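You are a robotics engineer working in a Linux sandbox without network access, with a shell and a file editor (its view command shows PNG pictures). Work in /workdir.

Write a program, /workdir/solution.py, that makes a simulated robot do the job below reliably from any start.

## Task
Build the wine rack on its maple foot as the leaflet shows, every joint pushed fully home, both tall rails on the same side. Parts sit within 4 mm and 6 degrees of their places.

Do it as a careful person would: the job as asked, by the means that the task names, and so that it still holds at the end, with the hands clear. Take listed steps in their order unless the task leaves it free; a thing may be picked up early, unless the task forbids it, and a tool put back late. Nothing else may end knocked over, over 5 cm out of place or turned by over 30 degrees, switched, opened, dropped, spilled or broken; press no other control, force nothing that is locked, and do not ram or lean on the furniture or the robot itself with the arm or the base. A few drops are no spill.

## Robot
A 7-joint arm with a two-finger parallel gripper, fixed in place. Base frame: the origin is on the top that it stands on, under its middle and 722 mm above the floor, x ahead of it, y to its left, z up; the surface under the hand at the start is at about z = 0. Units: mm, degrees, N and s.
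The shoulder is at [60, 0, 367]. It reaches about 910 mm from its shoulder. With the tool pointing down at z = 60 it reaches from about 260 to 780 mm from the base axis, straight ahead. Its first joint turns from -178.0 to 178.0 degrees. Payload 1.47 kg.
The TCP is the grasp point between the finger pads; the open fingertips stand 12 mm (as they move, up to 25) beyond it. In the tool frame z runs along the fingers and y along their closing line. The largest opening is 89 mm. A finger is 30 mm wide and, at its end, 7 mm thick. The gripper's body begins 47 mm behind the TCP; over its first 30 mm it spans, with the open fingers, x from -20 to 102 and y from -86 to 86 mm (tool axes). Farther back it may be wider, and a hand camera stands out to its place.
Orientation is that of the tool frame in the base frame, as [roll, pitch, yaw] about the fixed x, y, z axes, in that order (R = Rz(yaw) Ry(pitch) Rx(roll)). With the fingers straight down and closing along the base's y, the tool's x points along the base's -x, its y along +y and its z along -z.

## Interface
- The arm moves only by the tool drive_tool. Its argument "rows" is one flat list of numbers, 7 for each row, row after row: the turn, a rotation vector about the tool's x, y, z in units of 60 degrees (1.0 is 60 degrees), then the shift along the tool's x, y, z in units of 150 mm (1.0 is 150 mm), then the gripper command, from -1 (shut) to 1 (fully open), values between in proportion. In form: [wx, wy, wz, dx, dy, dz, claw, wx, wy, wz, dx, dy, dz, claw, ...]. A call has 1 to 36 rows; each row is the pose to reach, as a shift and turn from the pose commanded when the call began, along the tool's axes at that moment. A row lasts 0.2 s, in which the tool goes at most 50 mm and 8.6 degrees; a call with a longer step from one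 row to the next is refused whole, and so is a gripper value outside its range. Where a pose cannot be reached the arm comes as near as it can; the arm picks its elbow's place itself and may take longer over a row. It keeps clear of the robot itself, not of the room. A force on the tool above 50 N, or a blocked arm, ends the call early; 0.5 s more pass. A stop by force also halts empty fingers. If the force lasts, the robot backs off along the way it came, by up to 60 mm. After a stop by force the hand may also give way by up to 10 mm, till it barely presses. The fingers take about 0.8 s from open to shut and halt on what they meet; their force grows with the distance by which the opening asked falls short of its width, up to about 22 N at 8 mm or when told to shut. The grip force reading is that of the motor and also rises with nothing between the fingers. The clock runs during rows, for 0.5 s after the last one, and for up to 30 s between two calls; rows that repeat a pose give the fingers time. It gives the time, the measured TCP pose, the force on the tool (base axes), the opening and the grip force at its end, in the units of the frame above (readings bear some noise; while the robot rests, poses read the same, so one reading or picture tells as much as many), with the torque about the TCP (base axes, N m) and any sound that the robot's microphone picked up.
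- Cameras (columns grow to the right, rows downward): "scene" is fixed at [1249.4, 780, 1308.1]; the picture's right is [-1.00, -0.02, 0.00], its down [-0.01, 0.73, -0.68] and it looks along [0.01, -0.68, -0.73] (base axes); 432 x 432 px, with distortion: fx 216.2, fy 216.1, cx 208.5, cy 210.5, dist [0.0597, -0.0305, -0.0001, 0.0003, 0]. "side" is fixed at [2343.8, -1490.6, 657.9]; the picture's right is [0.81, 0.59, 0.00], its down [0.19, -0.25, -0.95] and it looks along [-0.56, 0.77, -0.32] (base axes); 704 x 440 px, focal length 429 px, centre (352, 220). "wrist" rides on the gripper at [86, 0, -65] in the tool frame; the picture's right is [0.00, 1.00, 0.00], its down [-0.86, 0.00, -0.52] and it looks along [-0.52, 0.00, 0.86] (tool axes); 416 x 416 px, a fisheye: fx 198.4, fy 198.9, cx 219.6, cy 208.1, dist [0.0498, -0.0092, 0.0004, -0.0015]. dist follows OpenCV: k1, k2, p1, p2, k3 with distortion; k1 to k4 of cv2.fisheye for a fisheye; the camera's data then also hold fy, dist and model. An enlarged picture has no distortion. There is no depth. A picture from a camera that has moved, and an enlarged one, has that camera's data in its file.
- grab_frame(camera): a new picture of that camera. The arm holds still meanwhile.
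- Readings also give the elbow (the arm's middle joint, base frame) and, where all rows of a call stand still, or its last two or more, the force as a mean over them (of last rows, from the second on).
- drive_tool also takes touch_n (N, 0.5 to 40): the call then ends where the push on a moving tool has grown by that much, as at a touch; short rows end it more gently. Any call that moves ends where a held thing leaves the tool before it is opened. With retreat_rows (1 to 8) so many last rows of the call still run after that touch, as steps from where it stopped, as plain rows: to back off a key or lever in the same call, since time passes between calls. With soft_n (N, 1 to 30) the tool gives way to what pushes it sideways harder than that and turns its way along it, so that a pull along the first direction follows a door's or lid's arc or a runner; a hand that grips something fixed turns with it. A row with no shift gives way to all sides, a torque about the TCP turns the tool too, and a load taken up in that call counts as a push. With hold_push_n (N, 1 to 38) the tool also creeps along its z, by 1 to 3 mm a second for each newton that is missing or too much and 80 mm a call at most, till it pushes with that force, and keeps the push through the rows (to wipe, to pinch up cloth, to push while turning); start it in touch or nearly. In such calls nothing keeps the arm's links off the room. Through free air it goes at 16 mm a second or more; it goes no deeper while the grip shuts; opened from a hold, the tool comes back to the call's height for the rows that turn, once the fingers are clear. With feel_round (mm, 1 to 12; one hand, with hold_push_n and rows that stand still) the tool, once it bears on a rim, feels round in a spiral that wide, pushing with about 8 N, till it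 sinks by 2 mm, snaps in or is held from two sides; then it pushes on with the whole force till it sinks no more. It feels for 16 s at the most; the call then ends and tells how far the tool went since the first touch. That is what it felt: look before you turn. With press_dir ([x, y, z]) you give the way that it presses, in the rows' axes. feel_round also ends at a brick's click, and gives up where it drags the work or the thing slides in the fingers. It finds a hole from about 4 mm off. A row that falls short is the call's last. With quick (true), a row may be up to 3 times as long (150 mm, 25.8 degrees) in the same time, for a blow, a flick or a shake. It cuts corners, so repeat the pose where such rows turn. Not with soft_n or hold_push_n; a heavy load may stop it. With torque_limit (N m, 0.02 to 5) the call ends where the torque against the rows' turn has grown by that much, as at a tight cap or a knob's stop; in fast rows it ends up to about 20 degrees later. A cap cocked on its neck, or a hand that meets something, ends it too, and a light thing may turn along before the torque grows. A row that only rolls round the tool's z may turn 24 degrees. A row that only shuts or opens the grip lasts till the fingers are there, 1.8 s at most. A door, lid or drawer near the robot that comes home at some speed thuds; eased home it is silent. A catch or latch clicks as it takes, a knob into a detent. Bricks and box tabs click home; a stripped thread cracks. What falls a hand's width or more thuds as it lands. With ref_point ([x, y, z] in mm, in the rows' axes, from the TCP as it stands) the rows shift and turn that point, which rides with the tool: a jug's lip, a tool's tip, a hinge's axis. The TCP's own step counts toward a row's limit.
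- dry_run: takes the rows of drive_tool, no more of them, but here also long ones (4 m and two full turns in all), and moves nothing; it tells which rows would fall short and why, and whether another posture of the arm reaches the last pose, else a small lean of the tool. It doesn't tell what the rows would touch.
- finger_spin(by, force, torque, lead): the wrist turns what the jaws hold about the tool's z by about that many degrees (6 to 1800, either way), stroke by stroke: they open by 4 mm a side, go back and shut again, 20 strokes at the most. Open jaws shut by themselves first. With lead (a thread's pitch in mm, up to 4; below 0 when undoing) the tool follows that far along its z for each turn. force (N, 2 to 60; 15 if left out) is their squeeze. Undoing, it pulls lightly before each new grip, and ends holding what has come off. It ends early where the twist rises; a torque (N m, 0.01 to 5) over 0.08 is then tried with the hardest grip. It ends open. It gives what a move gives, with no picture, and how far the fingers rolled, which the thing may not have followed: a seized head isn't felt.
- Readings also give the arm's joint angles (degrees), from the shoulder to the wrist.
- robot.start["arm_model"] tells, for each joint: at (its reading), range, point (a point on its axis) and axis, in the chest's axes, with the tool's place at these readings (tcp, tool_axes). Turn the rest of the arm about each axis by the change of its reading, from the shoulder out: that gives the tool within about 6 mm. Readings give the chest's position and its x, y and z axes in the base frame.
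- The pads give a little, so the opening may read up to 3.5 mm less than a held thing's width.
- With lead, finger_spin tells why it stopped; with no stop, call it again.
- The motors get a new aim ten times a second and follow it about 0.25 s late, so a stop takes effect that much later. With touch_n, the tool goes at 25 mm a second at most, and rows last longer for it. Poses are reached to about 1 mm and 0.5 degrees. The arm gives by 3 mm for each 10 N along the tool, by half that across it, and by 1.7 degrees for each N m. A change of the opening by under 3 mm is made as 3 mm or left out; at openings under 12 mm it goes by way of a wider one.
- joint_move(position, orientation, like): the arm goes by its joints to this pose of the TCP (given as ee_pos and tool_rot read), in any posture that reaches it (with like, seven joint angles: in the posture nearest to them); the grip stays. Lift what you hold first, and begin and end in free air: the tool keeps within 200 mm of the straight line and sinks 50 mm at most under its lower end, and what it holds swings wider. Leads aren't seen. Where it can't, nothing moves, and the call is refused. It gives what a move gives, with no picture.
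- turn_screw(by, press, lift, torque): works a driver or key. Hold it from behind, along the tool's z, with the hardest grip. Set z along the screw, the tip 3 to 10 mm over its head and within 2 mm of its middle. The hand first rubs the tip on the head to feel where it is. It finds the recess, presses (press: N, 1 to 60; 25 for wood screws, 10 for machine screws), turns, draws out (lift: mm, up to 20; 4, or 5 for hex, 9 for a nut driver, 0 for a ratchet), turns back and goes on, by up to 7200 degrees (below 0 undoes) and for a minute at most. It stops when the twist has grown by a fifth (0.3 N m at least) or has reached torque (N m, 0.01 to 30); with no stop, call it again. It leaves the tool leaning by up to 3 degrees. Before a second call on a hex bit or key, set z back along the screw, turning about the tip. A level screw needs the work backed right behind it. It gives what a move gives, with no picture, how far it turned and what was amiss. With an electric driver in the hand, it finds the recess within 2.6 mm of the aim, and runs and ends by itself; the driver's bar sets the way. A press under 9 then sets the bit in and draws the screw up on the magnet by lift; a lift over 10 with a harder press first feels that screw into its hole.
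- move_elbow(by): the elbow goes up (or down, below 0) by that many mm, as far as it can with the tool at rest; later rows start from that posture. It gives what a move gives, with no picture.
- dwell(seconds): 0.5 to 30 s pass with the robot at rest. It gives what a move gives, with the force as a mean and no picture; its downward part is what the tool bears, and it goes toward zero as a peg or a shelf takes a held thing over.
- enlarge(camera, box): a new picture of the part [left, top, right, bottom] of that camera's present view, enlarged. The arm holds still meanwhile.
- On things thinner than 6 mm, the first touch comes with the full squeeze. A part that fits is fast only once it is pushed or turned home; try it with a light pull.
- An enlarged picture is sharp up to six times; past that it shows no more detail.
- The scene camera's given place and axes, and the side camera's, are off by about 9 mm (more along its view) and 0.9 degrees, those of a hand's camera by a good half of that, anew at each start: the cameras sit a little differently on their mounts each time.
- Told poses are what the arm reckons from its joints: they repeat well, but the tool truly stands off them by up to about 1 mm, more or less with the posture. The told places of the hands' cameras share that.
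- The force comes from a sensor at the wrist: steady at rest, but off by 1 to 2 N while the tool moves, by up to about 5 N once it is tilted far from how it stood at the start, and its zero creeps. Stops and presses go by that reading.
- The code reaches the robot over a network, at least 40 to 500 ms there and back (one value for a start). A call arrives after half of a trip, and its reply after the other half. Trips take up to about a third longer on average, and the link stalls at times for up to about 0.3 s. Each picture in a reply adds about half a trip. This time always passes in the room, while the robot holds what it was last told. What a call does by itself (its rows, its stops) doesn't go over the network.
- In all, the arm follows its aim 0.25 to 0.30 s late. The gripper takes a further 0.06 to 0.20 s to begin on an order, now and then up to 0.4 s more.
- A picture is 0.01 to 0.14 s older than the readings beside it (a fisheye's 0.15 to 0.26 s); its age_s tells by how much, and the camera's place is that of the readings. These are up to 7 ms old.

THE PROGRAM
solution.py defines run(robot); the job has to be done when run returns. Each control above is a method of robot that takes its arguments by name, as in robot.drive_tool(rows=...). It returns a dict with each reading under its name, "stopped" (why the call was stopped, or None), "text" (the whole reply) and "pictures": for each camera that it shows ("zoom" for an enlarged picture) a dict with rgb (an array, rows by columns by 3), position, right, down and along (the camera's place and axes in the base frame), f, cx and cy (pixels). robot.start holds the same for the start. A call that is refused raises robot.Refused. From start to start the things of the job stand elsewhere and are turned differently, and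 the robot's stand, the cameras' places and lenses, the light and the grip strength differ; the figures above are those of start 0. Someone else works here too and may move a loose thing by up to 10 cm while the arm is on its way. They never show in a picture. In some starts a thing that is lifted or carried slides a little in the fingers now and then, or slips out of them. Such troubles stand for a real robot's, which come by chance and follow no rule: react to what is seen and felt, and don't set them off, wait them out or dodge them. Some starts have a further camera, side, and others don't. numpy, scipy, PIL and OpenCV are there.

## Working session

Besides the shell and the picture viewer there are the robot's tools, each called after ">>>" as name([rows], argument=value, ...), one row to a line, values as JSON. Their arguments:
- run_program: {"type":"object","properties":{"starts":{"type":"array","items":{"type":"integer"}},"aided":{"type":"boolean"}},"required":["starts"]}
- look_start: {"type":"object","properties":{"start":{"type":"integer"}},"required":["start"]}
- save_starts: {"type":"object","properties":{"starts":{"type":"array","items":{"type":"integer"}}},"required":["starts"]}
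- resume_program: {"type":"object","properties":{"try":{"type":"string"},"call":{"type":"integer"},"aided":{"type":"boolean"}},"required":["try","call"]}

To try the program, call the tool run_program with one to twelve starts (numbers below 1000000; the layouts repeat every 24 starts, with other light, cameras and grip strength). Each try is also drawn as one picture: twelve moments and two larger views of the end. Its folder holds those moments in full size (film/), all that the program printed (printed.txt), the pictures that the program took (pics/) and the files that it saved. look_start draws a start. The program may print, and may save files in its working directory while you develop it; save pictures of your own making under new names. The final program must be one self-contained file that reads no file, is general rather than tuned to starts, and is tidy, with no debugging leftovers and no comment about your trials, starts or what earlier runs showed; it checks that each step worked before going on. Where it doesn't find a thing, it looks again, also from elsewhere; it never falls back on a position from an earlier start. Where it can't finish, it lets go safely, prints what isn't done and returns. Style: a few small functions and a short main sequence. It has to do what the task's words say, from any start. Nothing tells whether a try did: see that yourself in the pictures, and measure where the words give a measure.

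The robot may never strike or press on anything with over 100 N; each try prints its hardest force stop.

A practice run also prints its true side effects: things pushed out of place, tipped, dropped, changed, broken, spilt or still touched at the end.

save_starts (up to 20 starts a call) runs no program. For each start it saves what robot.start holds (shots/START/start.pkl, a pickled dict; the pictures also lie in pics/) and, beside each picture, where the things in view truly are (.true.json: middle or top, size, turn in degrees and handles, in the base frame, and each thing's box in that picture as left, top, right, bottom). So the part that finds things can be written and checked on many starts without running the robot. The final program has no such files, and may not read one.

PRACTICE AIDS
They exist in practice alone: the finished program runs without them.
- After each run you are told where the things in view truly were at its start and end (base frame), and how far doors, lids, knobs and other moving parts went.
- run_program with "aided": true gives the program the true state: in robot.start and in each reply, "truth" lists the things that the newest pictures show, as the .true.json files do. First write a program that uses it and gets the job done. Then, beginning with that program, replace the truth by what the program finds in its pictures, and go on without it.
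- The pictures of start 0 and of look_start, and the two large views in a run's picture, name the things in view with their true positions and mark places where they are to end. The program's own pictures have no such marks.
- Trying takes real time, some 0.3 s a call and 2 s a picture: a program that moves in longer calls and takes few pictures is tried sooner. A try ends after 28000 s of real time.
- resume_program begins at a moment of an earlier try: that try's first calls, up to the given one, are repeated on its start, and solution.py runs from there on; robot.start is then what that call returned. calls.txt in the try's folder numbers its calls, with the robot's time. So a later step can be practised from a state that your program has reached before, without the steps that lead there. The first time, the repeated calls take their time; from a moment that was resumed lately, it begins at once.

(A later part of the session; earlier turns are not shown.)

```bash
cd /workdir; cat dev/p5_survey.py
```

```text
# ---------------------------------------------------------------- finding the loose parts

KIT = {TALL: 2, LOW: 2, RUNNER: 2, POST: 4, FINIAL: 4}
STATIONS = ((30, -280), (30, -100), (100, 100), (100, 280), (-60, 200), (60, 380), (-120, 330))
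SEARCHED = box((-290, 260), (-490, 460), (-BOARD_TOP, 1 - BOARD_TOP))
VOXELS = (110, 190, 42)
POST_HOLES = [(x, 368, 2) for x in (-75, -5, 65, 135)]


def centred(shape, middle, roll=0, pitch=0, yaw=0):
    return frame(middle, yaw, pitch, roll) @ frame(-shape.centre)


def guesses(bench, shape, middle, angles=(0, 0, 0)):
    """Poses about a middle that look much alike in the rough: as they are, and levelled on the ground."""
    roll, pitch, yaw = angles
    if shape is FINIAL:
        turns = [(0, 0, 0)] + [(0, 90, yaw) for yaw in range(0, 360, 30)]
    elif shape is POST:
        turns = [(0, pitch, yaw), (0, pitch + 180, yaw)]
    else:
        turns = [(roll, pitch, yaw) for roll in range(0, 360, 30)]
    grounds = set(bench.floor(skin([around(middle, 8)], 16)))
    for turn in np.array(turns):
        square = np.r_[90 * np.round(turn[:2] / 90), turn[2]]
        level = centred(shape, middle, *square)
        lowest = apply(level, shape.skin)[:, 2].min()
        if np.abs(turn - square).max() < 10:
            yield from (raised(level, ground - lowest) for ground in grounds if lowest - ground < 16)
        if shape is not FINIAL or lowest > max(grounds) + 8:
            yield from (centred(shape, middle - drop * Z, *turn) for drop in (0, 9))


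def best_fit(shape, poses, views, others=(), play=1.5):
    """The best of several guesses at a resting part's pose, refined. play is the doubt in the height of a level one."""
    def slack(pose):
        upward = np.abs(pose[2, :3]) > 0.9995
        doubts = np.r_[np.where(upward, play, 4), np.where(upward, 15 if shape.turned else 2, play / 3)]
        return (doubts if upward.any() else np.array([4, 4, 4, 8, 8, 4])) * [1, 1, 1, 1, 1, not shape.turned]
    for reaches in ((7, 5, 3), (2, 1, 1)):
        fits = sorted((refine(shape, pose, views, slack(pose), reaches, others, shape.centre) for pose in poses),
                      key=lambda fit: -fit.evidence)
        poses = [fit.pose for fit in fits[:5]]
    return fits[0]


def missing(bench, shape):
    return KIT[shape] - sum(part.shape is shape for part in bench.parts)


def admit(bench, sightings, least):
    """Adds the best supported sightings that do not lie inside a known part."""
    for shape, (pose, support, _) in sorted(sightings, key=lambda sighting: -sighting[1].support):
        core = apply(pose, np.outer([-0.5, -0.25, 0, 0.25, 0.5], X * shape.skin[:, 0].max()) + Z * shape.height * 0.7)
        if support > least and missing(bench, shape) and clear(core, bench.others(), 2):
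            sunk = bench.floor(pose[:3, 3]) - apply(pose, shape.skin)[:, 2].min()
            bench.parts.append(Part(shape, raised(pose, np.clip(sunk, 0, 2) * (not shape.turned))))
            log("seen", shape.name, between(bench.site, pose), pose[:3, 3], support)  # DEBUG


def proud_poses(slot):
    """A seat, and poses in which a part stands proud of it; a rail may do so with either end, also beside its notch."""
    poses = [raised(slot.seat, proud) for proud in (0, 6, 12, 20, 30)]
    for a, b in permutations(np.array([[0, 0, 0], [0, 0, 13], [0, 10, 13], [0, -10, 13]]), 2) if slot.shape in (TALL, LOW) else ():
        _, yaw, climb = np.degrees((b - a) / (2 * BAR_Y))
        poses.append(slot.seat @ frame((a + b) / 2, yaw, -climb))
    return poses


def expected_sightings(bench, views):
    """Fits of parts that stand as they are laid out: boards on their edges, posts in their holder; and of parts in their seats."""
    area = moved_boxes(bench.site, [SEARCHED])[0]
    places = [(shape, [pose]) for shape in (TALL, LOW, RUNNER) if missing(bench, shape)
              for base in (BOARD_TOP, 0) for pose, _ in by_edges(shape, views, area, base, 5)]
    places += [(POST, [bench.site @ frame(hole)]) for hole in POST_HOLES if missing(bench, POST)]
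    places += [(slot.shape, proud_poses(slot)) for slot in bench.open_slots()]
    return [(shape, best_fit(shape, poses, views, bench.others(), 0.5)) for shape, poses in places]


def colour_ratios(bench, views, grid):
    """Green over red and blue over red at the points of a grid in each view, relative to the board's grey."""
    board = level_grid(moved_boxes(bench.site, [BOARD])[0], BOARD_TOP + 1)[::4, ::4]
    grey = np.median(np.concatenate([view.sample(view.project(board))[view.shows(board, bench.others())] for view in views]), 0)
    for view in views:
        colours = (view.sample(view.project(grid.reshape(-1, *grid.shape[-2:]))).reshape(grid.shape) + 1) / grey
        yield colours[..., 1:] / colours[..., :1]


def colour_volume(bench, views, ratios, grid, hue):
    """How well the views agree, from 0 to 1, that something unknown of a hue is at the points of a grid.
    That hue tells nothing where a known thing of the same hue, or the room beyond the table, lies behind."""
    tinted = ((ratios > hue[0]) & (ratios < hue[1])).all(-1)
    likely, volume = tinted.sum(0) > 1, np.zeros(grid.shape[:-1])
    others = STAND + bench.leaflet + bench.others()
    alike = STAND + moved_boxes(bench.site, HOLDERS) + [b for part in bench.parts if part.shape.hue is hue for b in part.boxes]
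    points, votes, seen = grid[likely], np.zeros(likely.sum()), 1
    for view, match in zip(views, tinted[:, likely]):
        eye, shown = view.camera[:3, 3], view.shows(points, others)
        beyond = 5 * points[shown] - 4 * eye
        telling = hidden(eye, beyond, moved_boxes(bench.site, [SEARCHED])) & ~hidden(eye, beyond, alike)
        votes[shown] += np.where(match[shown], telling, -2)
        seen = seen + shown
    volume[likely] = np.maximum(votes / seen, 0)
    return volume


def identify(bench, views):
    """Finds the loose parts anew in the views: first where they were or are expected, then by their colour."""
    known, bench.parts = bench.loose(*KIT), bench.rack
    sightings = [(part.shape, best_fit(part.shape, [part.pose], views, bench.others(), 0.5)) for part in known]
    sightings += expected_sightings(bench, views)
    admit(bench, sightings, 0.75)
    corner = bench.site @ SEARCHED[0] @ frame(-SEARCHED[1])
    grid = apply(corner, VOXEL * np.moveaxis(np.indices(VOXELS), 0, -1))
    ratios = np.array(list(colour_ratios(bench, views, grid)))
    for shape in KIT:
        if count := missing(bench, shape):
            for middle, angles in by_colour(shape, colour_volume(bench, views, ratios, grid, shape.hue), count + 2):
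                poses = guesses(bench, shape, apply(corner, middle), angles + Z * heading(corner[:3, 0]))
                sightings.append((shape, best_fit(shape, poses, views, bench.others())))
                log("  fit", sightings[-1][1].support, between(bench.site, sightings[-1][1].pose))  # DEBUG
            admit(bench, sightings, 0.75)
    admit(bench, sightings, 0.6)


def locate_rack(bench, views):
    """Follows the rack if it has been pushed along. All its parts have a say, as a loose runner looks like a bar of the foot."""
    foot = bench.foot.pose

    def fit(part, at, slack):
        move = at @ inverse(foot)
        others = moved_boxes(move, [b for other in bench.rack if other is not part for b in other.boxes])
        return refine(part.shape, move @ part.pose, views, slack, others=others)
    starts = [foot] + [pose @ frame(yaw=180 * (pose[:3, 0] @ foot[:3, 0] < 0))
                       for pose, _ in by_edges(FOOT, views, around(foot[:3, 3], 110), BOARD_TOP, 5)]
    poses = [fit(bench.foot, pose, [3, 3, 0, 0, 0, 1]).pose for pose in starts]
    supports = [np.mean([fit(part, pose, [1, 1, 0, 0, 0, 0]).support for part in bench.rack]) for pose in poses]
    pose = poses[np.argmax(supports)]
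    log("rack", between(foot, pose), np.array(supports))  # DEBUG
    if max(supports) > 0.65 and length(between(foot, pose)) > 2:
        for part in bench.rack:
            part.pose = pose @ inverse(foot) @ part.pose


def locate_leaflet(bench, views):
    """Finds the leaflet as a leaning sheet that is white along the inside of its border and not along the outside."""
    def border(out):
        corners = np.array([[0, y * (SHEET[0] / 2 + out), SHEET[1] / 2 + z * (SHEET[1] / 2 + out)]
                            for y, z in ((-1, -1), (1, -1), (1, 1), (-1, 1), (-1, -1))])
        return np.concatenate([spaced(a, b, 30) for a, b in zip(corners, corners[1:])])
    borders = [border(out) for out in (-20, -6, 6, 20)]
    signs = np.concatenate([np.full(len(points), sign) for points, sign in zip(borders, (1, 1, -1, -1))])
    poses = [bench.site @ frame([x, y, -BOARD_TOP], yaw, SHEET_LEAN)
             for x, y, yaw in product(range(-280, -130, 10), range(-200, 100, 10), range(-24, 25, 4))]
    grid = np.array([apply(pose, np.concatenate(borders)) for pose in poses])
    grid[..., 2] = np.maximum(grid[..., 2], 1)
    scores = sum((np.sign(ratios[..., 1] - 0.9) * view.shows(grid, STAND)) @ signs
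                 for view, ratios in zip(views, colour_ratios(bench, views, grid)))
    log("leaflet", between(bench.site, poses[scores.argmax()]), scores.max(), len(signs))  # DEBUG
    if scores.max() > 1.2 * len(signs):
        bench.leaflet = moved_boxes(poses[scores.argmax()], [box((-250, 10), (-SHEET[0] / 2 - 10, SHEET[0] / 2 + 10), (0, SHEET[1] + 10))])


def survey(bench):
    """Looks over the board from several sides."""
    views = []
    for x, y in STATIONS:
        bench.travel(*bench.viewpoints(apply(bench.site, [x, y, 0])))
        if bench.hand.claw < 1:
            bench.hand.grip(89)
        views.append(bench.eye.wide())
    save(bench, 'survey', views=views)  # DEBUG
    locate_rack(bench, views)
    locate_leaflet(bench, views)
    identify(bench, views)
```

```bash
cd /workdir; cat dev/p6_handling.py
```

```text
# ---------------------------------------------------------------- planning grips

BACKS, LIFT, LEAN, EASY_REACH = (55, 35), 26, 16, 680
ENTRY = {TALL: 22, LOW: 22, RUNNER: 40, POST: 16, FINIAL: 14}  # how far above its seat a part begins to engage
HOVER = {TALL: 85, LOW: 85, RUNNER: 65, POST: 40, FINIAL: 40}
RACK = box((-150, 150), (-175, 175), (0, 200))
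FINISHED = Shape("rack", [box((-114, 114), (-146, 146), (0, 180)), box((-70, 70), (-157, 157), (0, 192))])

Hold = namedtuple("Hold", "tools grip width")  # tool poses that hold a part alike; the tool in its frame; its width there
Access = namedtuple("Access", "tool opening back swing entry")  # how the hand gets to a part or to the part's goal


class Slot:
    """A place in the rack, given by points on the parts in other slots."""

    def __init__(self, shape, *anchors):
        self.shape, self.anchors, self.part = shape, anchors, None

    @property
    def seat(self):
        points = [apply(slot.part.pose, point) for slot, point in self.anchors]
        return frame(np.mean(points, 0), heading(points[-1] - points[0]))


def leaflet_steps(foot):
    """The slots of each of the leaflet's steps. The tall rails go on the side away from the robot."""
    base = Slot(FOOT)
    base.part = foot
    sides, ends = ((TALL, RAIL_X), (LOW, -RAIL_X)), (-BAR_Y, BAR_Y)
    lower = [Slot(shape, *((base, [x, y, 0]) for y in ends)) for shape, x in sides]
    posts = [Slot(POST, (base, [x, y, 10])) for x in (POST_X, -POST_X) for y in ends]
    runners = [Slot(RUNNER, *((base, [x, y, STOREY]) for x in (-POST_X, POST_X))) for y in ends]
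    upper = [Slot(shape, *((runner, [x, 0, 0]) for runner in runners)) for shape, x in sides]
    finials = [Slot(FINIAL, (runner, [x, 0, 26])) for x in (POST_X, -POST_X) for runner in runners]
    return [lower, posts, runners, upper, finials]


def entries(shape):
    """Ways into a seat, as poses relative to it. A rail leans, dips one edge into its notches until it rests on their
    rims, is brought up against their walls and straightens there; the other parts are led in by their chamfers."""
    if shape not in (TALL, LOW):
        return [[frame(Z * (ENTRY[shape] + 5))]]

    def dipped(side, roll, gap, depth):
        return frame([0, side * 6.3, 26], roll=-side * roll) @ frame([0, -side * (6 + gap), -13 - depth])
    stages = [(LEAN, 4.5, 2.5), *np.linspace((LEAN, -3.5, 2.3), (0, -4, 2.8), 9), (0, -4, 5), (0, 0.3, 8)]
    return [[raised(dipped(side, *stages[0]), 22)] + [dipped(side, *stage) for stage in stages] for side in (1, -1)]


def pinch(x, low, pitch=0, roll=0, width=0):
    """The tool in a part's frame: it closes along y at x, with the lowest corner of its pads at the height low."""
    tool, tip = frame(roll=roll) @ downward([0, 0, 0], 0, pitch), fingertip(width)
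    spot = apply(tool, [-np.clip(pitch / 3, -7, 7), 0, tip - 8])
    corners = apply(tool, [[side * PAD_HALF, 0, tip] for side in (-1, 1)])
    return shifted(tool, [x - spot[0], -spot[1], low - corners[:, 2].min()])


def side_pinch(low, pitch):
    """A pinch from the side of a finial, with the pads just short of the ground that it lies on."""
    tilt = np.radians(abs(pitch))
    return pinch(np.sign(pitch) * (FINIAL.radius - 2.5 - 22 * np.cos(tilt) - 8 * np.sin(tilt)), low, pitch)


def twins(bench, shape, pose, grip):
    """The tool poses at which a grip holds a part alike, those that turn the wrist least first."""
    bearing = heading(pose[:3, 3] - bench.hand.arm.shoulder)
    tools = [pose @ frame(yaw=yaw) @ grip for yaw in range(0, 360, 15 if shape.turned else 180)]
    return sorted((tool for tool in tools if tool[2, 2] < 0.2),
                  key=lambda tool: abs(wrap(heading(tool[:3, 1]) + 90 - bearing)) + 500 * abs(tool[2, 1]) * shape.turned)


def hold_by(bench, part, grip, width):
    return Hold(twins(bench, part.shape, part.pose, grip), grip, width)


def rail_holds(bench, part, rolls, depths, places):
    """Holds on a rail's faces. The tool may be rolled against them; the pads then turn the rail square."""
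    for roll, depth, (x, pitch) in product(rolls, depths, places):
        tools = twins(bench, part.shape, part.pose, pinch(x, part.shape.height - depth, pitch, roll))
        yield Hold(tools, pinch(x, part.shape.height - depth, pitch), 12 + max(abs(roll) - 10, 0) * 0.6)


def quarter_turns(part):
    """How often a board has rolled over from upright."""
    return round(heading(part.pose[2, [2, 1]]) / 90)


def across_holds(bench, part, lows, places, pitches):
    """Holds from above on a part that lies on its side or on its back."""
    shape = part.shape
    turn = frame(pitch=90) if shape.turned else frame(roll=-90 * quarter_turns(part))
    _, width, depth = np.ptp(shape.skin @ turn[:3, :3], axis=0)
    for low, pitch, x, yaw in product(lows, pitches, places, (0, 180)):
        yield hold_by(bench, part, frame(shape.centre) @ turn @ frame(yaw=yaw) @ pinch(x, low - depth / 2, pitch, 0, width), width)


def firm_holds(bench, part):
    """Holds with which a part can be fitted, the best first."""
    shape = part.shape
    if shape is POST:
        if not part.upright:
            yield from across_holds(bench, part, (2.5, 5), (0, 20, -20), (45, -45, 30, -30, 15, -15, 0))
        yield from (hold_by(bench, part, pinch(0, 115, pitch), 10) for pitch in (0, -15, 15, -30, 30, -45, 45))
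    elif shape is FINIAL and part.upright:
        for (x, low), pitch in product(((0, 3), (6, 3), (-6, 3), (0, 14.5)), (0, -10, 15, -20, 25, -30, 35, 45)):
            yield hold_by(bench, part, pinch(x, low, pitch), 24)
    elif shape is FINIAL:
        yield from (hold_by(bench, part, side_pinch(3.5, pitch), 24) for pitch in (70, 80, 90, -70, -80, -90, 60, -60))
    elif shape is RUNNER:
        for low, x, pitch in product((4, 14, 17), (0, 25, -25), (0, -15, 15, -30, 30)):
            yield hold_by(bench, part, pinch(x, low, pitch), 24)
    elif part.upright:
        yield from rail_holds(bench, part, (0, 6, -6, 11, -11), (36, 28), ((0, 0), (0, 15), (0, -15), (0, 35), (-42, 35)))
        yield from rail_holds(bench, part, (0, 6, -6, 11, -11, 16.5, -16.5, 19, -19), (20, 14), ((42, 0), (-42, 0), (-42, 32)))
    else:
        yield from rail_holds(bench, part, (0, 15, -15, 30, -30, 45, -45), (22,), list(product((42, -42), (0, 30, -30))))


def rough_holds(bench, part):
    """Holds that will do to move a part aside as it is: a board may be pinched at an end, a lying finial from any side."""
    if part.upright:
        if part.shape in (TALL, LOW):
            yield from rail_holds(bench, part, (0, 5, -5, 9, -9), (22,), list(product((42, -42, 132, -132), (0, 15, 32))))
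        yield from firm_holds(bench, part)
        for x, pitch in product((55, -55, 90, -90), (0, -15, 15, -30, 30)) if part.shape is RUNNER else ():
            yield hold_by(bench, part, pinch(x, 4, pitch), 24)
    elif part.shape is FINIAL:
        body = apply(part.pose, FINIAL.surface[0].reshape(-1, 3))
        for (low, yaw), pitch in product(((3, 0), (7, 7.5)), (0, -10, -20, -25, -30, 15, 30, 40, 50)):
            for tool in twins(bench, FINIAL, frame(part.middle - Z * FINIAL.radius, yaw), pinch(0, low, pitch)):
                yield Hold([tool], inverse(part.pose) @ tool, 2 * np.abs((body - part.middle) @ tool[:3, 1]).max())
    else:
        places = (0, 25, -25, 50, -50) if part.shape in (POST, RUNNER) else (42, -42)
        yield from across_holds(bench, part, (2.5, 4.5, 7), places, (0, 15, -15, 30, -30))


def room_for(bench, part, width, poses):
    """The widest of some openings with which the hand is free at all the poses, and a swing of the elbow with which
    the arm reaches them; or None."""
    obstacles, arm = bench.obstacles(part), bench.hand.arm

    def free(points, margin):
        return all(clear(apply(pose, points), obstacles, margin) for pose in poses)
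    openings = (round(width) + more for more, margin in ((16, 2), (10, 2), (6, 2), (4, 1)) if free(finger_skin(round(width) + more), margin))
    swings = (swing for swing in bench.swings if all(arm.posture(pose, swing) is not None for pose in poses))
    return next(zip(openings, swings), None) if free(BODY_SKIN, 7) else None


def lift_off(tool, back):
    return [raised(tool, LIFT), raised(backed(tool, back - LIFT), LIFT)]


def way_in(bench, part, hold):
    """How the hand can take a part with a hold and lift it from under nothing, or None."""
    above = [b for other in bench.parts if other.middle[2] > part.middle[2] for b in other.boxes]
    for back, tool in product(BACKS, hold.tools):
        lifted = lift_off(tool, back)
        room = room_for(bench, part, hold.width, [backed(tool, back), tool, *lifted])
        if room and all(clear(apply(pose @ inverse(hold.grip), part.shape.skin), above, 0.5) for pose in lifted):
            return Access(tool, room[0], back, room[1], None)
    return None


def way_out(bench, part, hold, goals, ways):
    """How the hand can bring a part to one of the goals by one of the ways, and leave it there, or None."""
    for goal in goals:
        for back, tool, entry in product(BACKS, twins(bench, part.shape, goal, hold.grip), ways):
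            entering = [tool @ inverse(hold.grip) @ pose @ hold.grip for pose in entry[:2]]
            if room := room_for(bench, part, hold.width, [raised(tool, HOVER[part.shape]), backed(tool, back), tool, *entering]):
                return Access(tool, room[0], back, room[1], entry)
    return None


def routes_exist(bench, part, hold, taking, leaving):
    """Whether the hand can get to a part, and from there to the part's goal."""
    laden, posture = copy(bench), bench.hand.arm.posture
    laden.held, laden.in_hand = part, inverse(hold.grip)
    near, lifted = (posture(pose, taking.swing) for pose in (backed(taking.tool, taking.back), lift_off(taking.tool, taking.back)[1]))
    hover = posture(raised(leaving.tool, HOVER[part.shape]), leaving.swing)
    return bench.route(bench.hand.joints, near, taking.opening) and laden.route(lifted, hover, hold.width)


def plans(bench, part, holds, goals, ways=([],)):
    """The holds with which a part can be brought to one of the goals, each with its way in and out."""
    for hold in holds if goals else ():
        taking = way_in(bench, part, hold)
        leaving = taking and way_out(bench, part, hold, goals, ways)
        if leaving and routes_exist(bench, part, hold, taking, leaving):
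            yield part, hold, taking, leaving


def free_spots(bench, part, lift=0, roll=0, pitch=0):
    """Poses on the board for a part that is turned so, away from the rack and from where it is; the best first."""
    shape, shoulder, spots = part.shape, bench.hand.arm.shoulder, []
    rest, obstacles = centred(shape, 0 * Z, roll, pitch), bench.others(part) + moved_boxes(bench.foot.pose, [RACK])
    if shape is POST and not pitch:
        holes = [bench.site @ frame(hole) for hole in POST_HOLES]
        return [hole for hole in holes if clear(apply(hole, POST.skin), obstacles, 10)]
    if abs(rest[2, 2] - part.pose[2, 2]) < 0.2 and part is not bench.held:
        obstacles += part.boxes
    rest = raised(rest, lift - apply(rest, shape.skin)[:, 2].min())
    holders, yaws = moved_boxes(bench.site, HOLDERS), (0, 45, -45, 90, -90) if pitch else (0,) if shape.turned else (0, 90, 180, -90)
    for x, y, yaw in product(range(-30, 121, 30), range(-335, 340, 14), yaws):
        at = apply(bench.site, [x, y, 0])
        spot = frame(at, yaw + heading(at - shoulder if shape.turned else bench.site[:3, 0])) @ rest
        points = apply(spot, shape.skin)
        if bench.floor(points).all() and clear(points, holders, 30 if shape is FINIAL else 1 if lift else 5):
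            room = distances(points, obstacles, 60).min()
            spots += [(abs(length((at - shoulder)[:2]) - 450) / 10 + abs(yaw) / 50 - room, spot)] * int(room > 12)
    return [spot for _, spot in sorted(spots, key=lambda scored: scored[0])[:30]]


def lying_spots(bench, part):
    """Free spots for a part that stays on its side; a board is let go a little above them, clear of the holders."""
    if part.shape.turned:
        return free_spots(bench, part, pitch=90)
    return free_spots(bench, part, 11.5, 90 * abs(quarter_turns(part)))


def perches(bench, part, slot):
    """Poses in which a rail lies flat across the bars of its slot, where it can be taken by its faces and fitted."""
    later, spots = copy(bench), []
    for y, yaw, roll in product((0, 20, -20, 40, -40, 60, -60), (0, 15, -15), (90, -90)):
        middle = np.r_[bench.foot.pose[:2, 3], slot.seat[2, 3] + 33] + y * slot.seat[:3, 1]
        perched = Part(part.shape, centred(part.shape, middle, roll, 0, heading(slot.seat[:3, 0]) + yaw))
        later.parts = [perched if other is part else other for other in bench.parts]
        if len(spots) < 4 and clear(perched.skin + 5 * Z, bench.others(part), 5):
            spots += [perched.pose] * any(plans(later, perched, firm_holds(later, perched), [slot.seat], entries(part.shape)))
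    return spots


def plans_aside(bench, part):
    """Plans that put a part down at a free spot: upright or nearer to it if that can be done, or else as it lies."""
    shape, turns = part.shape, quarter_turns(part)
    if part.upright:
        yield from plans(bench, part, rough_holds(bench, part), free_spots(bench, part))
        return
    if shape is FINIAL:  # the pads reach a little below its base
        tipping = (hold_by(bench, part, side_pinch(-2, pitch), 24) for pitch in (60, 50, 65))
        yield from plans(bench, part, tipping, free_spots(bench, part, 5))
    if shape is RUNNER and turns:  # let go on its edge, it falls onto the next face
        shallow = across_holds(bench, part, (13,), (0, 25, -25), (0, 15, -15, 30, -30))
        yield from plans(bench, part, shallow, free_spots(bench, part, 6, 90 * abs(turns) - 55))
    if not shape.turned:
        yield from plans(bench, part, firm_holds(bench, part), free_spots(bench, part))
    yield from plans(bench, part, rough_holds(bench, part), lying_spots(bench, part))


def plans_to_fit(bench, slots):
    """Plans that fill one of the slots. A part that has fallen over gets the first choice of them."""
    shape = slots[0].shape
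    for part in sorted(bench.loose(shape), key=lambda part: (part.upright, length(part.middle - apply(bench.site, 200 * X)))):
        strays = [b for other in bench.loose(*KIT) if other is not part for b in other.boxes]
        seats = [slot.seat for slot in slots if clear(apply(slot.seat, shape.skin), strays, 1)]
        yield from plans(bench, part, firm_holds(bench, part), seats, entries(shape))


def plans_to_clear(bench, slots):
    """Plans that move a wanted part to a handier place, or else a part that is close to it or to its seat."""
    slot, wanted = slots[0], bench.loose(slots[0].shape)
    if slot.shape in (TALL, LOW) and wanted and not any(part.upright for part in wanted):
        yield from plans(bench, wanted[0], rough_holds(bench, wanted[0]), perches(bench, wanted[0], slot))
    crowded = moved_boxes(slot.seat, slot.shape.boxes) + [b for part in wanted for b in part.boxes]
    gaps = {part: distances(part.skin, crowded, 90).min() + 3 * part.upright for part in bench.loose(*KIT)}
    moves = {part: sum(length(part.middle - at) < 30 for at in bench.parked) for part in gaps}
    for part in sorted(gaps, key=lambda part: gaps[part] + 20 * moves[part]):
        if part in wanted or (gaps[part] < 90 and moves[part] <= bench.setbacks // 2):
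            yield from plans_aside(bench, part)


def awkwardness(bench, part, shift):
    """How close a shifted part is to the things that stand round it, and how far out of easy reach."""
    things, ground = bench.others(part) + moved_boxes(bench.site, HOLDERS) + bench.leaflet, part.skin[:, 2].min()
    standing = [(middle, half) for middle, half in things if middle[2, 3] + np.abs(middle[2, :3]) @ half > ground + 3]
    beyond = max(length((part.middle + shift - bench.hand.arm.shoulder)[:2]) - EASY_REACH, 0)
    return np.sum((20 - distances(part.skin + shift, standing, 20)) ** 3) + 100 * beyond ** 2


def plans_to_drag(bench, slots):
    """Plans that draw a wanted part out of an awkward spot, or a part away from it, with the shut fingers pressing on top."""
    wanted = [b for part in bench.loose(slots[0].shape) for b in part.boxes]
    for part in (part for part in bench.loose(*KIT) if np.ptp(part.skin[:, 2]) < 45 and not clear(part.skin, wanted, 15)):
        shifts = [far * way for far, way in product((20, 40), radials(15)) if bench.floor(part.middle + 60 * way) >= bench.floor(part.middle)]
        shifts.sort(key=lambda shift: sum(awkwardness(bench, part, share * shift) for share in (0.25, 0.5, 0.75, 1)))
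        gains = [shift for shift in shifts[:4] if awkwardness(bench, part, shift) < 0.6 * awkwardness(bench, part, 0 * Z)]
        for shift, pitch, turn in product(gains, (0, 20, -20, 35, -35), (0, 180, 90, -90)):
            tool = frame([*part.middle[:2], part.skin[:, 2].max()], heading(shift) + turn) @ pinch(0, 0, pitch)
            ends = [tool, shifted(tool, shift)]
            if room := room_for(bench, part, 0, ends + [backed(end, BACKS[0]) for end in ends]):
                yield part, *ends, room[1]


def plans_ahead(bench, slots):
    """Plans that move those parts away, before the posts go in, which the finished rack would shut in."""
    later, finished = copy(bench), Part(FINISHED, bench.foot.pose)
    for part in bench.loose(FINIAL, TALL, LOW) if slots[0].shape in (POST, RUNNER) else ():
        later.parts = [part, finished]
        if not (clear(part.skin, finished.boxes, 150) or any(way_in(later, part, hold) for hold in rough_holds(later, part))):
            yield from plans_aside(bench, part)
```

```bash
cd /workdir; cat dev/p7_work.py dev/p9_debug.py; cat dev/t36.py dev/t47.py dev/ck.py dev/e12.py
```

```text
# ---------------------------------------------------------------- taking a part and fitting it

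SEARCH = ((0, 0), (-2, 0), (2, 0), (-1, 2), (-1, -2), (1, 2), (1, -2), (-4, 0), (4, 0))  # where a seat is tried, in turn
PATIENCE = 11  # setbacks in a row


def features(part):
    """Groups of points that enlarged pictures of a part should take in."""
    points = part.shape.skin
    if part.shape.turned or (part.shape is RUNNER and part.fitted):
        return [apply(part.pose, points)]
    along = points[:, int(part.shape is FOOT)]
    return [apply(part.pose, points[side * along > 0.55 * along.max()]) for side in (-1, 1)]


def look_at(bench, *parts):
    bench.hand.rest()
    return [bench.eye.close(points) for part in parts for points in features(part)]


def inspect(bench, part):
    """Measures a loose part from where the hand is. Tells whether it is near to how it was thought to be."""
    shape, before, views, others = part.shape, part.pose, look_at(bench, part), bench.others(part)
    save(bench, "inspect", views=views, part=part)  # DEBUG
    pose, support, _ = best_fit(shape, [before], views, others)
    if shape is FINIAL and (support < 0.8 or not part.upright):
        pose, support, _ = best_fit(shape, [before, *guesses(bench, shape, part.middle)], views, others)
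    log("inspect", shape.name, between(before, pose), support)  # DEBUG
    if support < 0.62:
        raise Trouble(f"a {shape.name} is not where it was")
    part.pose = pose @ frame(yaw=-between(before, pose)[5] * shape.turned)
    return length(pose[:3, 3] - before[:3, 3]) < 6 and pose[:3, 2] @ before[:3, 2] > 0.985


def check_grip(bench):
    if bench.hand.width < 5:
        raise Trouble(f"a {bench.held.shape.name} is not in the fingers")


def pull_up(hand, idle):
    """Lifts what the fingers hold; where it sticks, with a steady pull and giving way sideways. Tells whether it came."""
    start = hand.aim[2, 3]
    hand.move(raised(hand.aim, LIFT), touch_n=10, rest=2)
    for _ in range(70):
        pull, risen = hand.force - idle, hand.pose[2, 3] - start
        log("lifted", hand.width, pull, risen, hand.aim[2, 3] - start, hand.state["time"])  # DEBUG
        if risen > LIFT - 4 and length(pull) < 6:
            return True
        if risen > LIFT + 25:
            break
        step = np.minimum((pull + 15 * Z) * [0.15, 0.15, 0.45], [4, 4, hand.pose[2, 3] + 10 - hand.aim[2, 3]])
        hand.move(shifted(hand.aim, step), pace=4, rest=2)
    return False


def take(bench, part, hold, taking):
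    """Takes a part and lifts it. Tells whether it did, or whether a close look calls for another plan."""
    hand, on_part = bench.hand, inverse(part.pose) @ taking.tool
    hand.grip(taking.opening)
    bench.travel(backed(taking.tool, taking.back), swings=[taking.swing])
    if not inspect(bench, part):
        return False
    tool = part.pose @ on_part
    hand.move(backed(tool, taking.back - 5))
    if hand.move(tool, touch_n=6) and length(between(tool, hand.pose)[:3]) > 3:
        log("met", between(tool, hand.pose), hand.force, hand.width, hand.state["moment"])  # DEBUG
        hand.move(backed(tool, taking.back))
        raise Trouble(f"the fingers met something on their way to a {part.shape.name}")
    idle = hand.force
    hand.grip(0)
    log("gripped", hand.width, hand.state["finger_force"], hand.force - idle)  # DEBUG
    if not pull_up(hand, idle):
        hand.move(tool, touch_n=6)
        hand.grip(taking.opening)
        hand.move(backed(hand.aim, taking.back))
        raise Trouble(f"a {part.shape.name} is caught where it stands")
    bench.held, bench.in_hand, bench.hold = part, inverse(hold.grip), hold
    free, high = lift_off(tool, taking.back)
    hand.move(free, pace=12)
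    if not (part.shape.turned and bench.pass_by(shifted(high, bench.inward(high[:3, 3])))):
        hand.move(high, pace=12)
    check_grip(bench)
    return True


def measure_load(bench, views):
    """Finds how the held part sits in the fingers; it may have slid down or turned between the pads."""
    part, flat = bench.held, 0.3 * (not bench.held.shape.turned)
    pivot = apply(inverse(bench.in_hand), [0, 0, fingertip(0) - 10])
    fit = refine(part.shape, part.pose, views, [1, 1, 1, 0.2, 0.1, flat], pivot=pivot)
    tilts = np.array([0, -1, 1, -2, 2]) * (12 if part.shape is FINIAL else 3)
    shifts = [raised(part.pose, -drop) @ frame(pivot, pitch=tilt) @ frame(-pivot) for drop, tilt in product((0, 4, 8, 12), tilts)]
    slid = max((refine(part.shape, pose, views, [2, 1, 3, 0.2, 3, flat], pivot=pivot) for pose in shifts), key=lambda fit: fit.evidence)
    log("in hand", between(part.pose, fit.pose), fit.support, between(part.pose, slid.pose), slid.support, bench.hand.width)  # DEBUG
    pose, support, _ = slid if slid.support > fit.support + 0.06 else fit
    if support < 0.55:
        raise Trouble(f"a {part.shape.name} does not sit in the fingers as it should")
    part.pose, bench.in_hand = pose, inverse(bench.hand.pose) @ pose


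def measure_supports(bench, supports, views):
    """Finds what the held part is to sit on; the rest of the rack goes with that."""
    seen = {}
    for below in supports:
        others = bench.others(below) + bench.held.boxes
        pose, support, _ = refine(below.shape, below.pose, views, [1.5, 1.5, 0.7, 0.1, 0.1, 0.5], others=others)
        log("support", below.shape.name, between(below.pose, pose), support)  # DEBUG
        if support > 0.6:
            seen[below] = pose
    if not seen:
        raise Trouble("the rack is not where it was")
    drift = np.mean([pose[:3, 3] - below.pose[:3, 3] for below, pose in seen.items()], 0) * [1, 1, 0]
    for part in bench.rack:
        part.pose = seen.get(part, shifted(part.pose, drift))


def measure(bench, slot):
    """Measures the held part and its seat in the same pictures. Gives the seat, turned as the part is."""
    check_grip(bench)
    part, supports = bench.held, list({anchor.part: None for anchor, _ in slot.anchors})
    part.pose = bench.hand.pose @ bench.in_hand
    views = look_at(bench, part, *supports)
    save(bench, "measure", views=views, part=part, supports=supports)  # DEBUG
    measure_load(bench, views)
    measure_supports(bench, supports, views)
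    turn = wrap(heading(part.pose[:3, 0]) - heading(slot.seat[:3, 0]))
    return slot.seat @ frame(yaw=turn if part.shape.turned else 180 * round(turn / 180))


def feel_down(hand, pose, beyond, force, pace=30):
    """Goes down through a pose until the push has grown by a force. Gives how far above the pose the tool ends."""
    hand.move(raised(pose, -beyond), pace=pace, touch_n=force)
    return hand.pose[2, 3] - pose[2, 3]


def engage(hand, shape, goal, stages):
    """Feels the held part into its seat, through the stages of its entry. Gives the goal as felt, or None after a miss."""
    if stages:
        high = feel_down(hand, stages[0], 12, 8)
        log("rests", high, hand.force, str(hand.state["stopped"])[:18])  # DEBUG
        if high > 9:
            return None
        goal = raised(goal, high)
        hand.move(*(raised(pose, high) for pose in stages), touch_n=14)
        log("entered", between(hand.aim, hand.pose), hand.force, str(hand.state["stopped"])[:18])  # DEBUG
    gap = feel_down(hand, goal, 3, 6, pace=1.5) if shape.turned else feel_down(hand, goal, 6, 9)
    log("down", gap, between(goal, hand.pose), hand.force, hand.width, str(hand.state["stopped"])[:18])  # DEBUG
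    return goal if gap < (4 if shape.turned else ENTRY[shape] - 5) else None


def lower_into(bench, seat, entry):
    """Lowers the held part into a seat and pushes it home, or lifts it again if it has missed. Tells whether it went in."""
    hand, shape, grip = bench.hand, bench.held.shape, inverse(bench.in_hand)
    goal, above, *stages = (seat @ pose @ grip for pose in (np.eye(4), *entry))
    hand.move(above, pace=15, rest=1)
    if (goal := engage(hand, shape, goal, stages)) is None:
        hand.move(raised(hand.aim, above[2, 3] - hand.aim[2, 3]), pace=8)
        return False
    gap = feel_down(hand, goal, 11, 12)
    hand.move(raised(goal, gap))
    log("pushed", gap, hand.force)  # DEBUG
    if gap > 2.5 and not shape.turned:  # drawn out now, it could take the rack along; rocked between loose fingers, it drops in
        hand.grip(hand.width + 4)
        hand.move(*(hand.aim @ frame(side * Y) for side in (5, -5, 7, -7, 0)), pace=1.5)
    return True


def insert(bench, slot, leaving):
    hover = raised(leaving.tool, HOVER[slot.shape])
    bench.carry(hover, leaving.swing)
    for shift in SEARCH:
        seat = measure(bench, slot)
        if (seat @ inverse(bench.in_hand))[:3, 2] @ leaving.tool[:3, 2] < 0.99:
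            raise Trouble(f"a {slot.shape.name} has turned in the fingers")
        if lower_into(bench, seat @ frame([*shift, 0]), leaving.entry):
            return
        bench.hand.move(hover, pace=15)
    raise Trouble(f"a {slot.shape.name} does not go in")


def release(bench, leaving):
    hand, part = bench.hand, bench.held
    part.pose, bench.held = hand.pose @ bench.in_hand, None
    hand.grip(leaving.opening)
    hand.move(backed(hand.aim, leaving.back), pace=20)


def verify(bench, slot, part):
    """Looks whether a part sits in its slot. One that stands proud stays loose, to be fitted again."""
    if part.shape in (TALL, LOW):
        bench.travel(*bench.viewpoints(part.middle))
    seat, views = slot.seat, look_at(bench, part)
    save(bench, "verify", views=views, part=part)  # DEBUG
    slack = [1, 1, 2, 0.5, 1, 0.5 * (not part.shape.turned)]
    fits = [refine(part.shape, pose, views, slack, others=bench.others(part)) for pose in proud_poses(slot)]
    pose, support, _ = max(fits, key=lambda fit: fit.support + 0.1 * (fit is fits[0]))
    log("verify", between(seat, pose), support, np.array([fit[1] for fit in fits]))  # DEBUG
    if support < 0.6:
        raise Trouble(f"a {part.shape.name} is not in its place")
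    offset = np.abs(apply(pose, part.shape.skin) - apply(seat, part.shape.skin)).max()
    if offset < 3 and (support > 0.84 or part.shape is not FINIAL):
        part.pose, part.fitted, slot.part = seat, True, part
        bench.setbacks, bench.parked = 0, []
    else:
        part.pose, bench.setbacks = pose, bench.setbacks + 1


def set_down(bench, leaving):
    """Puts the held part down at a free spot, by touch."""
    hand, part = bench.hand, bench.held
    bench.carry(raised(leaving.tool, HOVER[part.shape]), leaving.swing)
    check_grip(bench)
    hand.move(raised(leaving.tool, 30), pace=15)
    hand.move(raised(leaving.tool, -3), touch_n=4)
    log("set down", between(leaving.tool, hand.pose), hand.force)  # DEBUG
    release(bench, leaving)
    bench.parked.append(part.middle)


def assemble(bench, part, hold, taking, leaving):
    if take(bench, part, hold, taking):
        goal = leaving.tool @ bench.in_hand
        slot = min(bench.open_slots(), key=lambda slot: length(slot.seat[:3, 3] - goal[:3, 3]))
        insert(bench, slot, leaving)
        release(bench, leaving)
        verify(bench, slot, part)


def park(bench, part, hold, taking, leaving):
    if take(bench, part, hold, taking):
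        set_down(bench, leaving)
        inspect(bench, part)


def drag(bench, part, start, end, swing):
    hand = bench.hand
    hand.grip(0)
    bench.travel(backed(start, BACKS[0]), swings=[swing])
    if hand.move(start, raised(start, -8), touch_n=4):
        hand.move(shifted(hand.aim, (end - start)[:3, 3]), pace=3, hold_push_n=5)
        log("dragged", between(end, hand.pose), hand.force, hand.state["stopped"])  # DEBUG
        hand.aim = hand.pose
    hand.move(backed(hand.aim, BACKS[0]), pace=8)
    bench.parked.append(part.middle)
    survey(bench)


def choose(bench):
    """What to do next and the plan for it: fill an open slot, or make room for that. After setbacks it turns to other grips."""
    shape = min((slot.shape for slot in bench.open_slots()), key=lambda shape: any(part.upright for part in bench.loose(shape)))
    slots = [slot for slot in bench.open_slots() if slot.shape is shape]
    options = ((park, plans_ahead), (assemble, plans_to_fit), (park, plans_to_clear), (drag, plans_to_drag))
    for (action, planner), bench.swings in product(options, (SWINGS[:1], SWINGS)):
        if found := list(islice(planner(bench, slots), bench.setbacks // 2 + 1)):
            return action, found[-1]
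    raise Trouble(f"no {shape.name} is to be had")


def advance(bench):
    save(bench, "fit")  # DEBUG
    action, plan = choose(bench)
    if action is drag: log("----- drag", plan[0].shape.name, between(bench.site, plan[1]), between(bench.site, plan[2])[:3], plan[3], bench.hand.state["time"])  # DEBUG
    else: part, hold, taking, leaving = plan; log("=====" if action is assemble else "-----", part.shape.name, apply(inverse(bench.site), part.middle).round(), part.upright, between(frame(roll=180), inverse(part.pose) @ taking.tool), *taking[1:4], *leaving[1:4], bench.hand.state["time"])  # DEBUG
    action(bench, *plan)


def empty_hand(bench):
    """Gets the hand clear, and puts down what it still holds."""
    bench.hand.rest()
    bench.held = bench.held if bench.hand.width > 5 else None
    bench.back_away()
    if bench.held:
        part, hold = bench.held, bench.hold._replace(grip=inverse(bench.in_hand))
        spots = free_spots(bench, part) + lying_spots(bench, part)
        leaving = way_out(bench, part, hold, [raised(spot, drop) for drop in (0, 5, 10, 20) for spot in spots], [[]])
        if not leaving:
            raise Trouble(f"there is no place to put down a {part.shape.name}")
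        set_down(bench, leaving)


def build(bench):
    """Fills the slots step by step. After any trouble it frees the hand and looks at everything anew."""
    in_doubt = True
    for _ in range(80):
        if not bench.open_slots() or bench.setbacks > PATIENCE or len(bench.parked) > 8:
            break
        try:
            if in_doubt:
                empty_hand(bench)
                survey(bench)
            in_doubt = False
            advance(bench)
        except Trouble as trouble:
            print("Trying again:", trouble)
            log("TROUBLE", bench.hand.state["time"], apply(inverse(bench.site), bench.hand.pose[:3, 3]).round(), trouble)  # DEBUG
            in_doubt, bench.setbacks = True, bench.setbacks + 1


def withdraw(bench):
    """Frees the hand and takes it well clear of the rack."""
    empty_hand(bench)
    bench.travel(*(pose for height in (150, 60) for pose in bench.viewpoints(apply(bench.site, height * Z))))


def let_go(bench):
    """Lowers what the hand holds until it rests on something, opens the fingers and draws them back."""
    hand = bench.hand
    if bench.held:
        hand.move(raised(hand.aim, -hand.aim[2, 3]), touch_n=4)
        hand.grip(hand.width + 12)
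        hand.move(backed(hand.aim, BACKS[0]), touch_n=8)


def report(bench):
    fitted = [part.shape for part in bench.rack]
    left = [f"{count - fitted.count(shape)} x {shape.name}" for shape, count in KIT.items() if fitted.count(shape) < count]
    print("Not fitted: " + ", ".join(left) if left else "The rack is built.")


import pickle as _pk, io as _io  # DEBUG
np.set_printoptions(precision=2, suppress=True, linewidth=220)  # DEBUG
def log(*a):  # DEBUG
    with open("log.txt", "a") as f: print(*[round(x, 2) if isinstance(x, float) else x for x in a], file=f)  # DEBUG
_G = dict(TALL=TALL, LOW=LOW, RUNNER=RUNNER, FOOT=FOOT, POST=POST, FINIAL=FINIAL, BAR=BAR, UNSEEN=UNSEEN, Part=Part, Slot=Slot, View=View, Hold=Hold, Access=Access)  # DEBUG
class _P(_pk.Pickler):  # DEBUG
    def persistent_id(s, o): return next((k for k, v in _G.items() if v is o), None)  # DEBUG
class _U(_pk.Unpickler):  # DEBUG
    def persistent_load(s, k): return _G[k]  # DEBUG
_view, _count = Eye.view, [-1]  # DEBUG
def _counted(self, picture):  # DEBUG
    v = _view(self, picture); v.n = _count[0]; _count[0] += 1; v.tool = self.hand.pose; v.told = told_pose(picture); return v  # DEBUG
Eye.view = _counted  # DEBUG
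def save(b, tag, **more):  # DEBUG
    if "views" in more: more["views"] = [{**vars(v), "image": None} for v in more["views"]]  # DEBUG
    d = dict(bench={k: v for k, v in vars(b).items() if k not in ("hand", "eye")}, mount=b.eye.mount, place=b.eye.place, aim=b.hand.aim, claw=b.hand.claw, shelf=b.hand.arm.shelf, more=more)  # DEBUG
    with open(f"{b.hand.state['time']:06.1f}_{tag}.pkl", "wb") as f: _P(f).dump(d)  # DEBUG
def upgrade(b):  # DEBUG
    if 'slots' in vars(b): s = b.slots or sum(leaflet_steps(b.foot), []); b.steps = [s[:2], s[2:6], s[6:8], s[8:10], s[10:]]; del b.slots  # DEBUG
def load(robot, path):  # DEBUG
    d = _U(open(path, "rb")).load(); robot.start["pictures"] = robot.grab_frame(camera="wrist")["pictures"]; b = Bench(robot)  # DEBUG
    vars(b).update(d["bench"]); b.swings = SWINGS; upgrade(b); b.eye.mount, b.eye.place, b.hand.aim, b.hand.claw, b.hand.arm.shelf = d["mount"], d["place"], d["aim"], d["claw"], d["shelf"]  # DEBUG
    b.eye.fixtures = moved_boxes(b.site, [BOARD] + HOLDERS); b.leaflet = b.leaflet or moved_boxes(b.site, BEHIND_BOARD)  # DEBUG
    return b, d["more"]  # DEBUG
from ck import *
import sys
run,t=sys.argv[1],float(sys.argv[2])
p=[f for f in cks(run,'fit') if float(f.split('/')[-1].split('_')[0])>=t][0]
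b,_=bench_at(p)
print(p)
for q in b.parts: print(q.shape.name,q.fitted,q.upright,between(b.site,q.pose).round(1), apply(inverse(b.site),q.middle).round(0))
# top view drawing
im=np.full((900,1100,3),255,np.uint8)
def px(P): L=apply(inverse(b.site),P); return np.c_[550-L[:,1]*1.15,450-L[:,0]*1.15].astype(np.int32)
def draw(boxes,c):
    for m,h in boxes:
        P=apply(m,np.array(list(product((-1,1),repeat=3)))*h); cv2.polylines(im,[cv2.convexHull(px(P))],True,c,1)
draw(b.eye.fixtures,(150,150,150))
for q in b.parts: draw(q.boxes,(0,0,255) if not q.fitted else (0,0,0))
cv2.circle(im,tuple(map(int,px(b.hand.arm.shoulder[None])[0])),5,(255,0,0),-1)
cv2.imwrite('/tmp/a.png',im)
from ck import *
p=[f for f in cks(sys.argv[1],'fit') if float(f.split('/')[-1].split('_')[0])>=float(sys.argv[2])][0]
b,_=bench_at(p)
for k in range(4):
    t=time.time(); action,plan=choose(b); part=plan[0]
    print(action.__name__,part.shape.name,apply(inverse(b.site),part.middle).round(),round(time.time()-t,1))
    if action is drag: print(between(b.site,plan[1]).round(),(plan[2]-plan[1])[:3,3]); part.pose=shifted(part.pose,(plan[2]-plan[1])[:3,3])
    elif action is park: part.pose=plan[3].tool@inverse(plan[1].grip); b.parked.append(part.middle)
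    else: break
import sys,glob,time; sys.path.insert(0,'/workdir/dev')
from lib import *
import lib, dbg
from mont import mont
lib.log=lambda *a: print(*[round(x, 2) if isinstance(x, float) else x for x in a])
def anyp(arm,p): return next((j for s in SWINGS if (j:=arm.posture(p,s)) is not None),arm.solve(p,0)[0])
def ck(path):
    d=lib._U(open(path,'rb')).load(); run=path.rsplit('/',1)[0]
    fs=[f for f in sorted(glob.glob(run+'/pics/*.png'),key=lambda f:int(f.split('/')[-1].split('_')[0])) if '/000_' not in f and ('wrist' in f or 'zoom' in f)]
    vs=[]
    if 'PATH =' in open(run+'/solution.py').read(): fs=fs[1+('zoom' in fs[0]):]
    for x in d['more'].get('views',[]):
        v=View.__new__(View); v.__dict__.update(x); v.file=fs[v.n]; v.rgb=cv2.imread(v.file)[:,:,::-1].copy(); v.image=cv2.GaussianBlur(v.rgb.astype(np.float32),(0,0),0.7); vs.append(v)
    return d,vs
def cks(run,tag): return sorted(glob.glob(f'/workdir/runs/{run}/*_{tag}.pkl'))
def overlay(v,items,k=2,others=()):
    im=cv2.resize(np.ascontiguousarray(v.rgb[:,:,::-1]),None,fx=k,fy=k,interpolation=cv2.INTER_CUBIC)
    for sh,p in items:
        pts=apply(p,sh.outline(apply(inverse(p),v.camera[:3,3]),p[2,:3])[0]); pts=pts[v.shows(pts,others)]
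        for a in v.project(pts): cv2.circle(im,tuple(int(round(((x+.5)*k-.5)*16)) for x in a),14,(0,255,0),-1,shift=4)
    return im
def bench_at(path):
    from fake import FakeRobot
    d=lib._U(open(path,'rb')).load(); n=int(path.split('_start')[1].split('/')[0]); b=Bench(FakeRobot(n))
    vars(b).update(d['bench']); upgrade(b); b.eye.mount,b.eye.place,b.hand.aim,b.hand.claw,b.hand.arm.shelf=d['mount'],d['place'],d['aim'],d['claw'],d['shelf']
    b.hand.state=dict(b.hand.state,ee_pos=d['aim'][:3,3],tool_rot=Rotation.from_matrix(d['aim'][:3,:3]).as_euler('xyz',degrees=True),grip_width=44.4*(d['claw']+1)); b.hand.state['joint angles']=anyp(b.hand.arm,d['aim']); b.swings=SWINGS; b.eye.fixtures=moved_boxes(b.site,[BOARD]+HOLDERS); b.leaflet=b.leaflet or moved_boxes(b.site,BEHIND_BOARD)
    return b,d['more']
def run(robot):
    bench, more = load(robot, PATH); bench.setbacks, bench.parked = 0, []
    try:
        build(bench)
        withdraw(bench)
    except Trouble as trouble:
        print("Not done:", trouble, bench.hand.state["time"], bench.hand.state["stopped"])
    print("open:", [slot.shape.name for step in bench.steps for slot in step if not slot.part])
```

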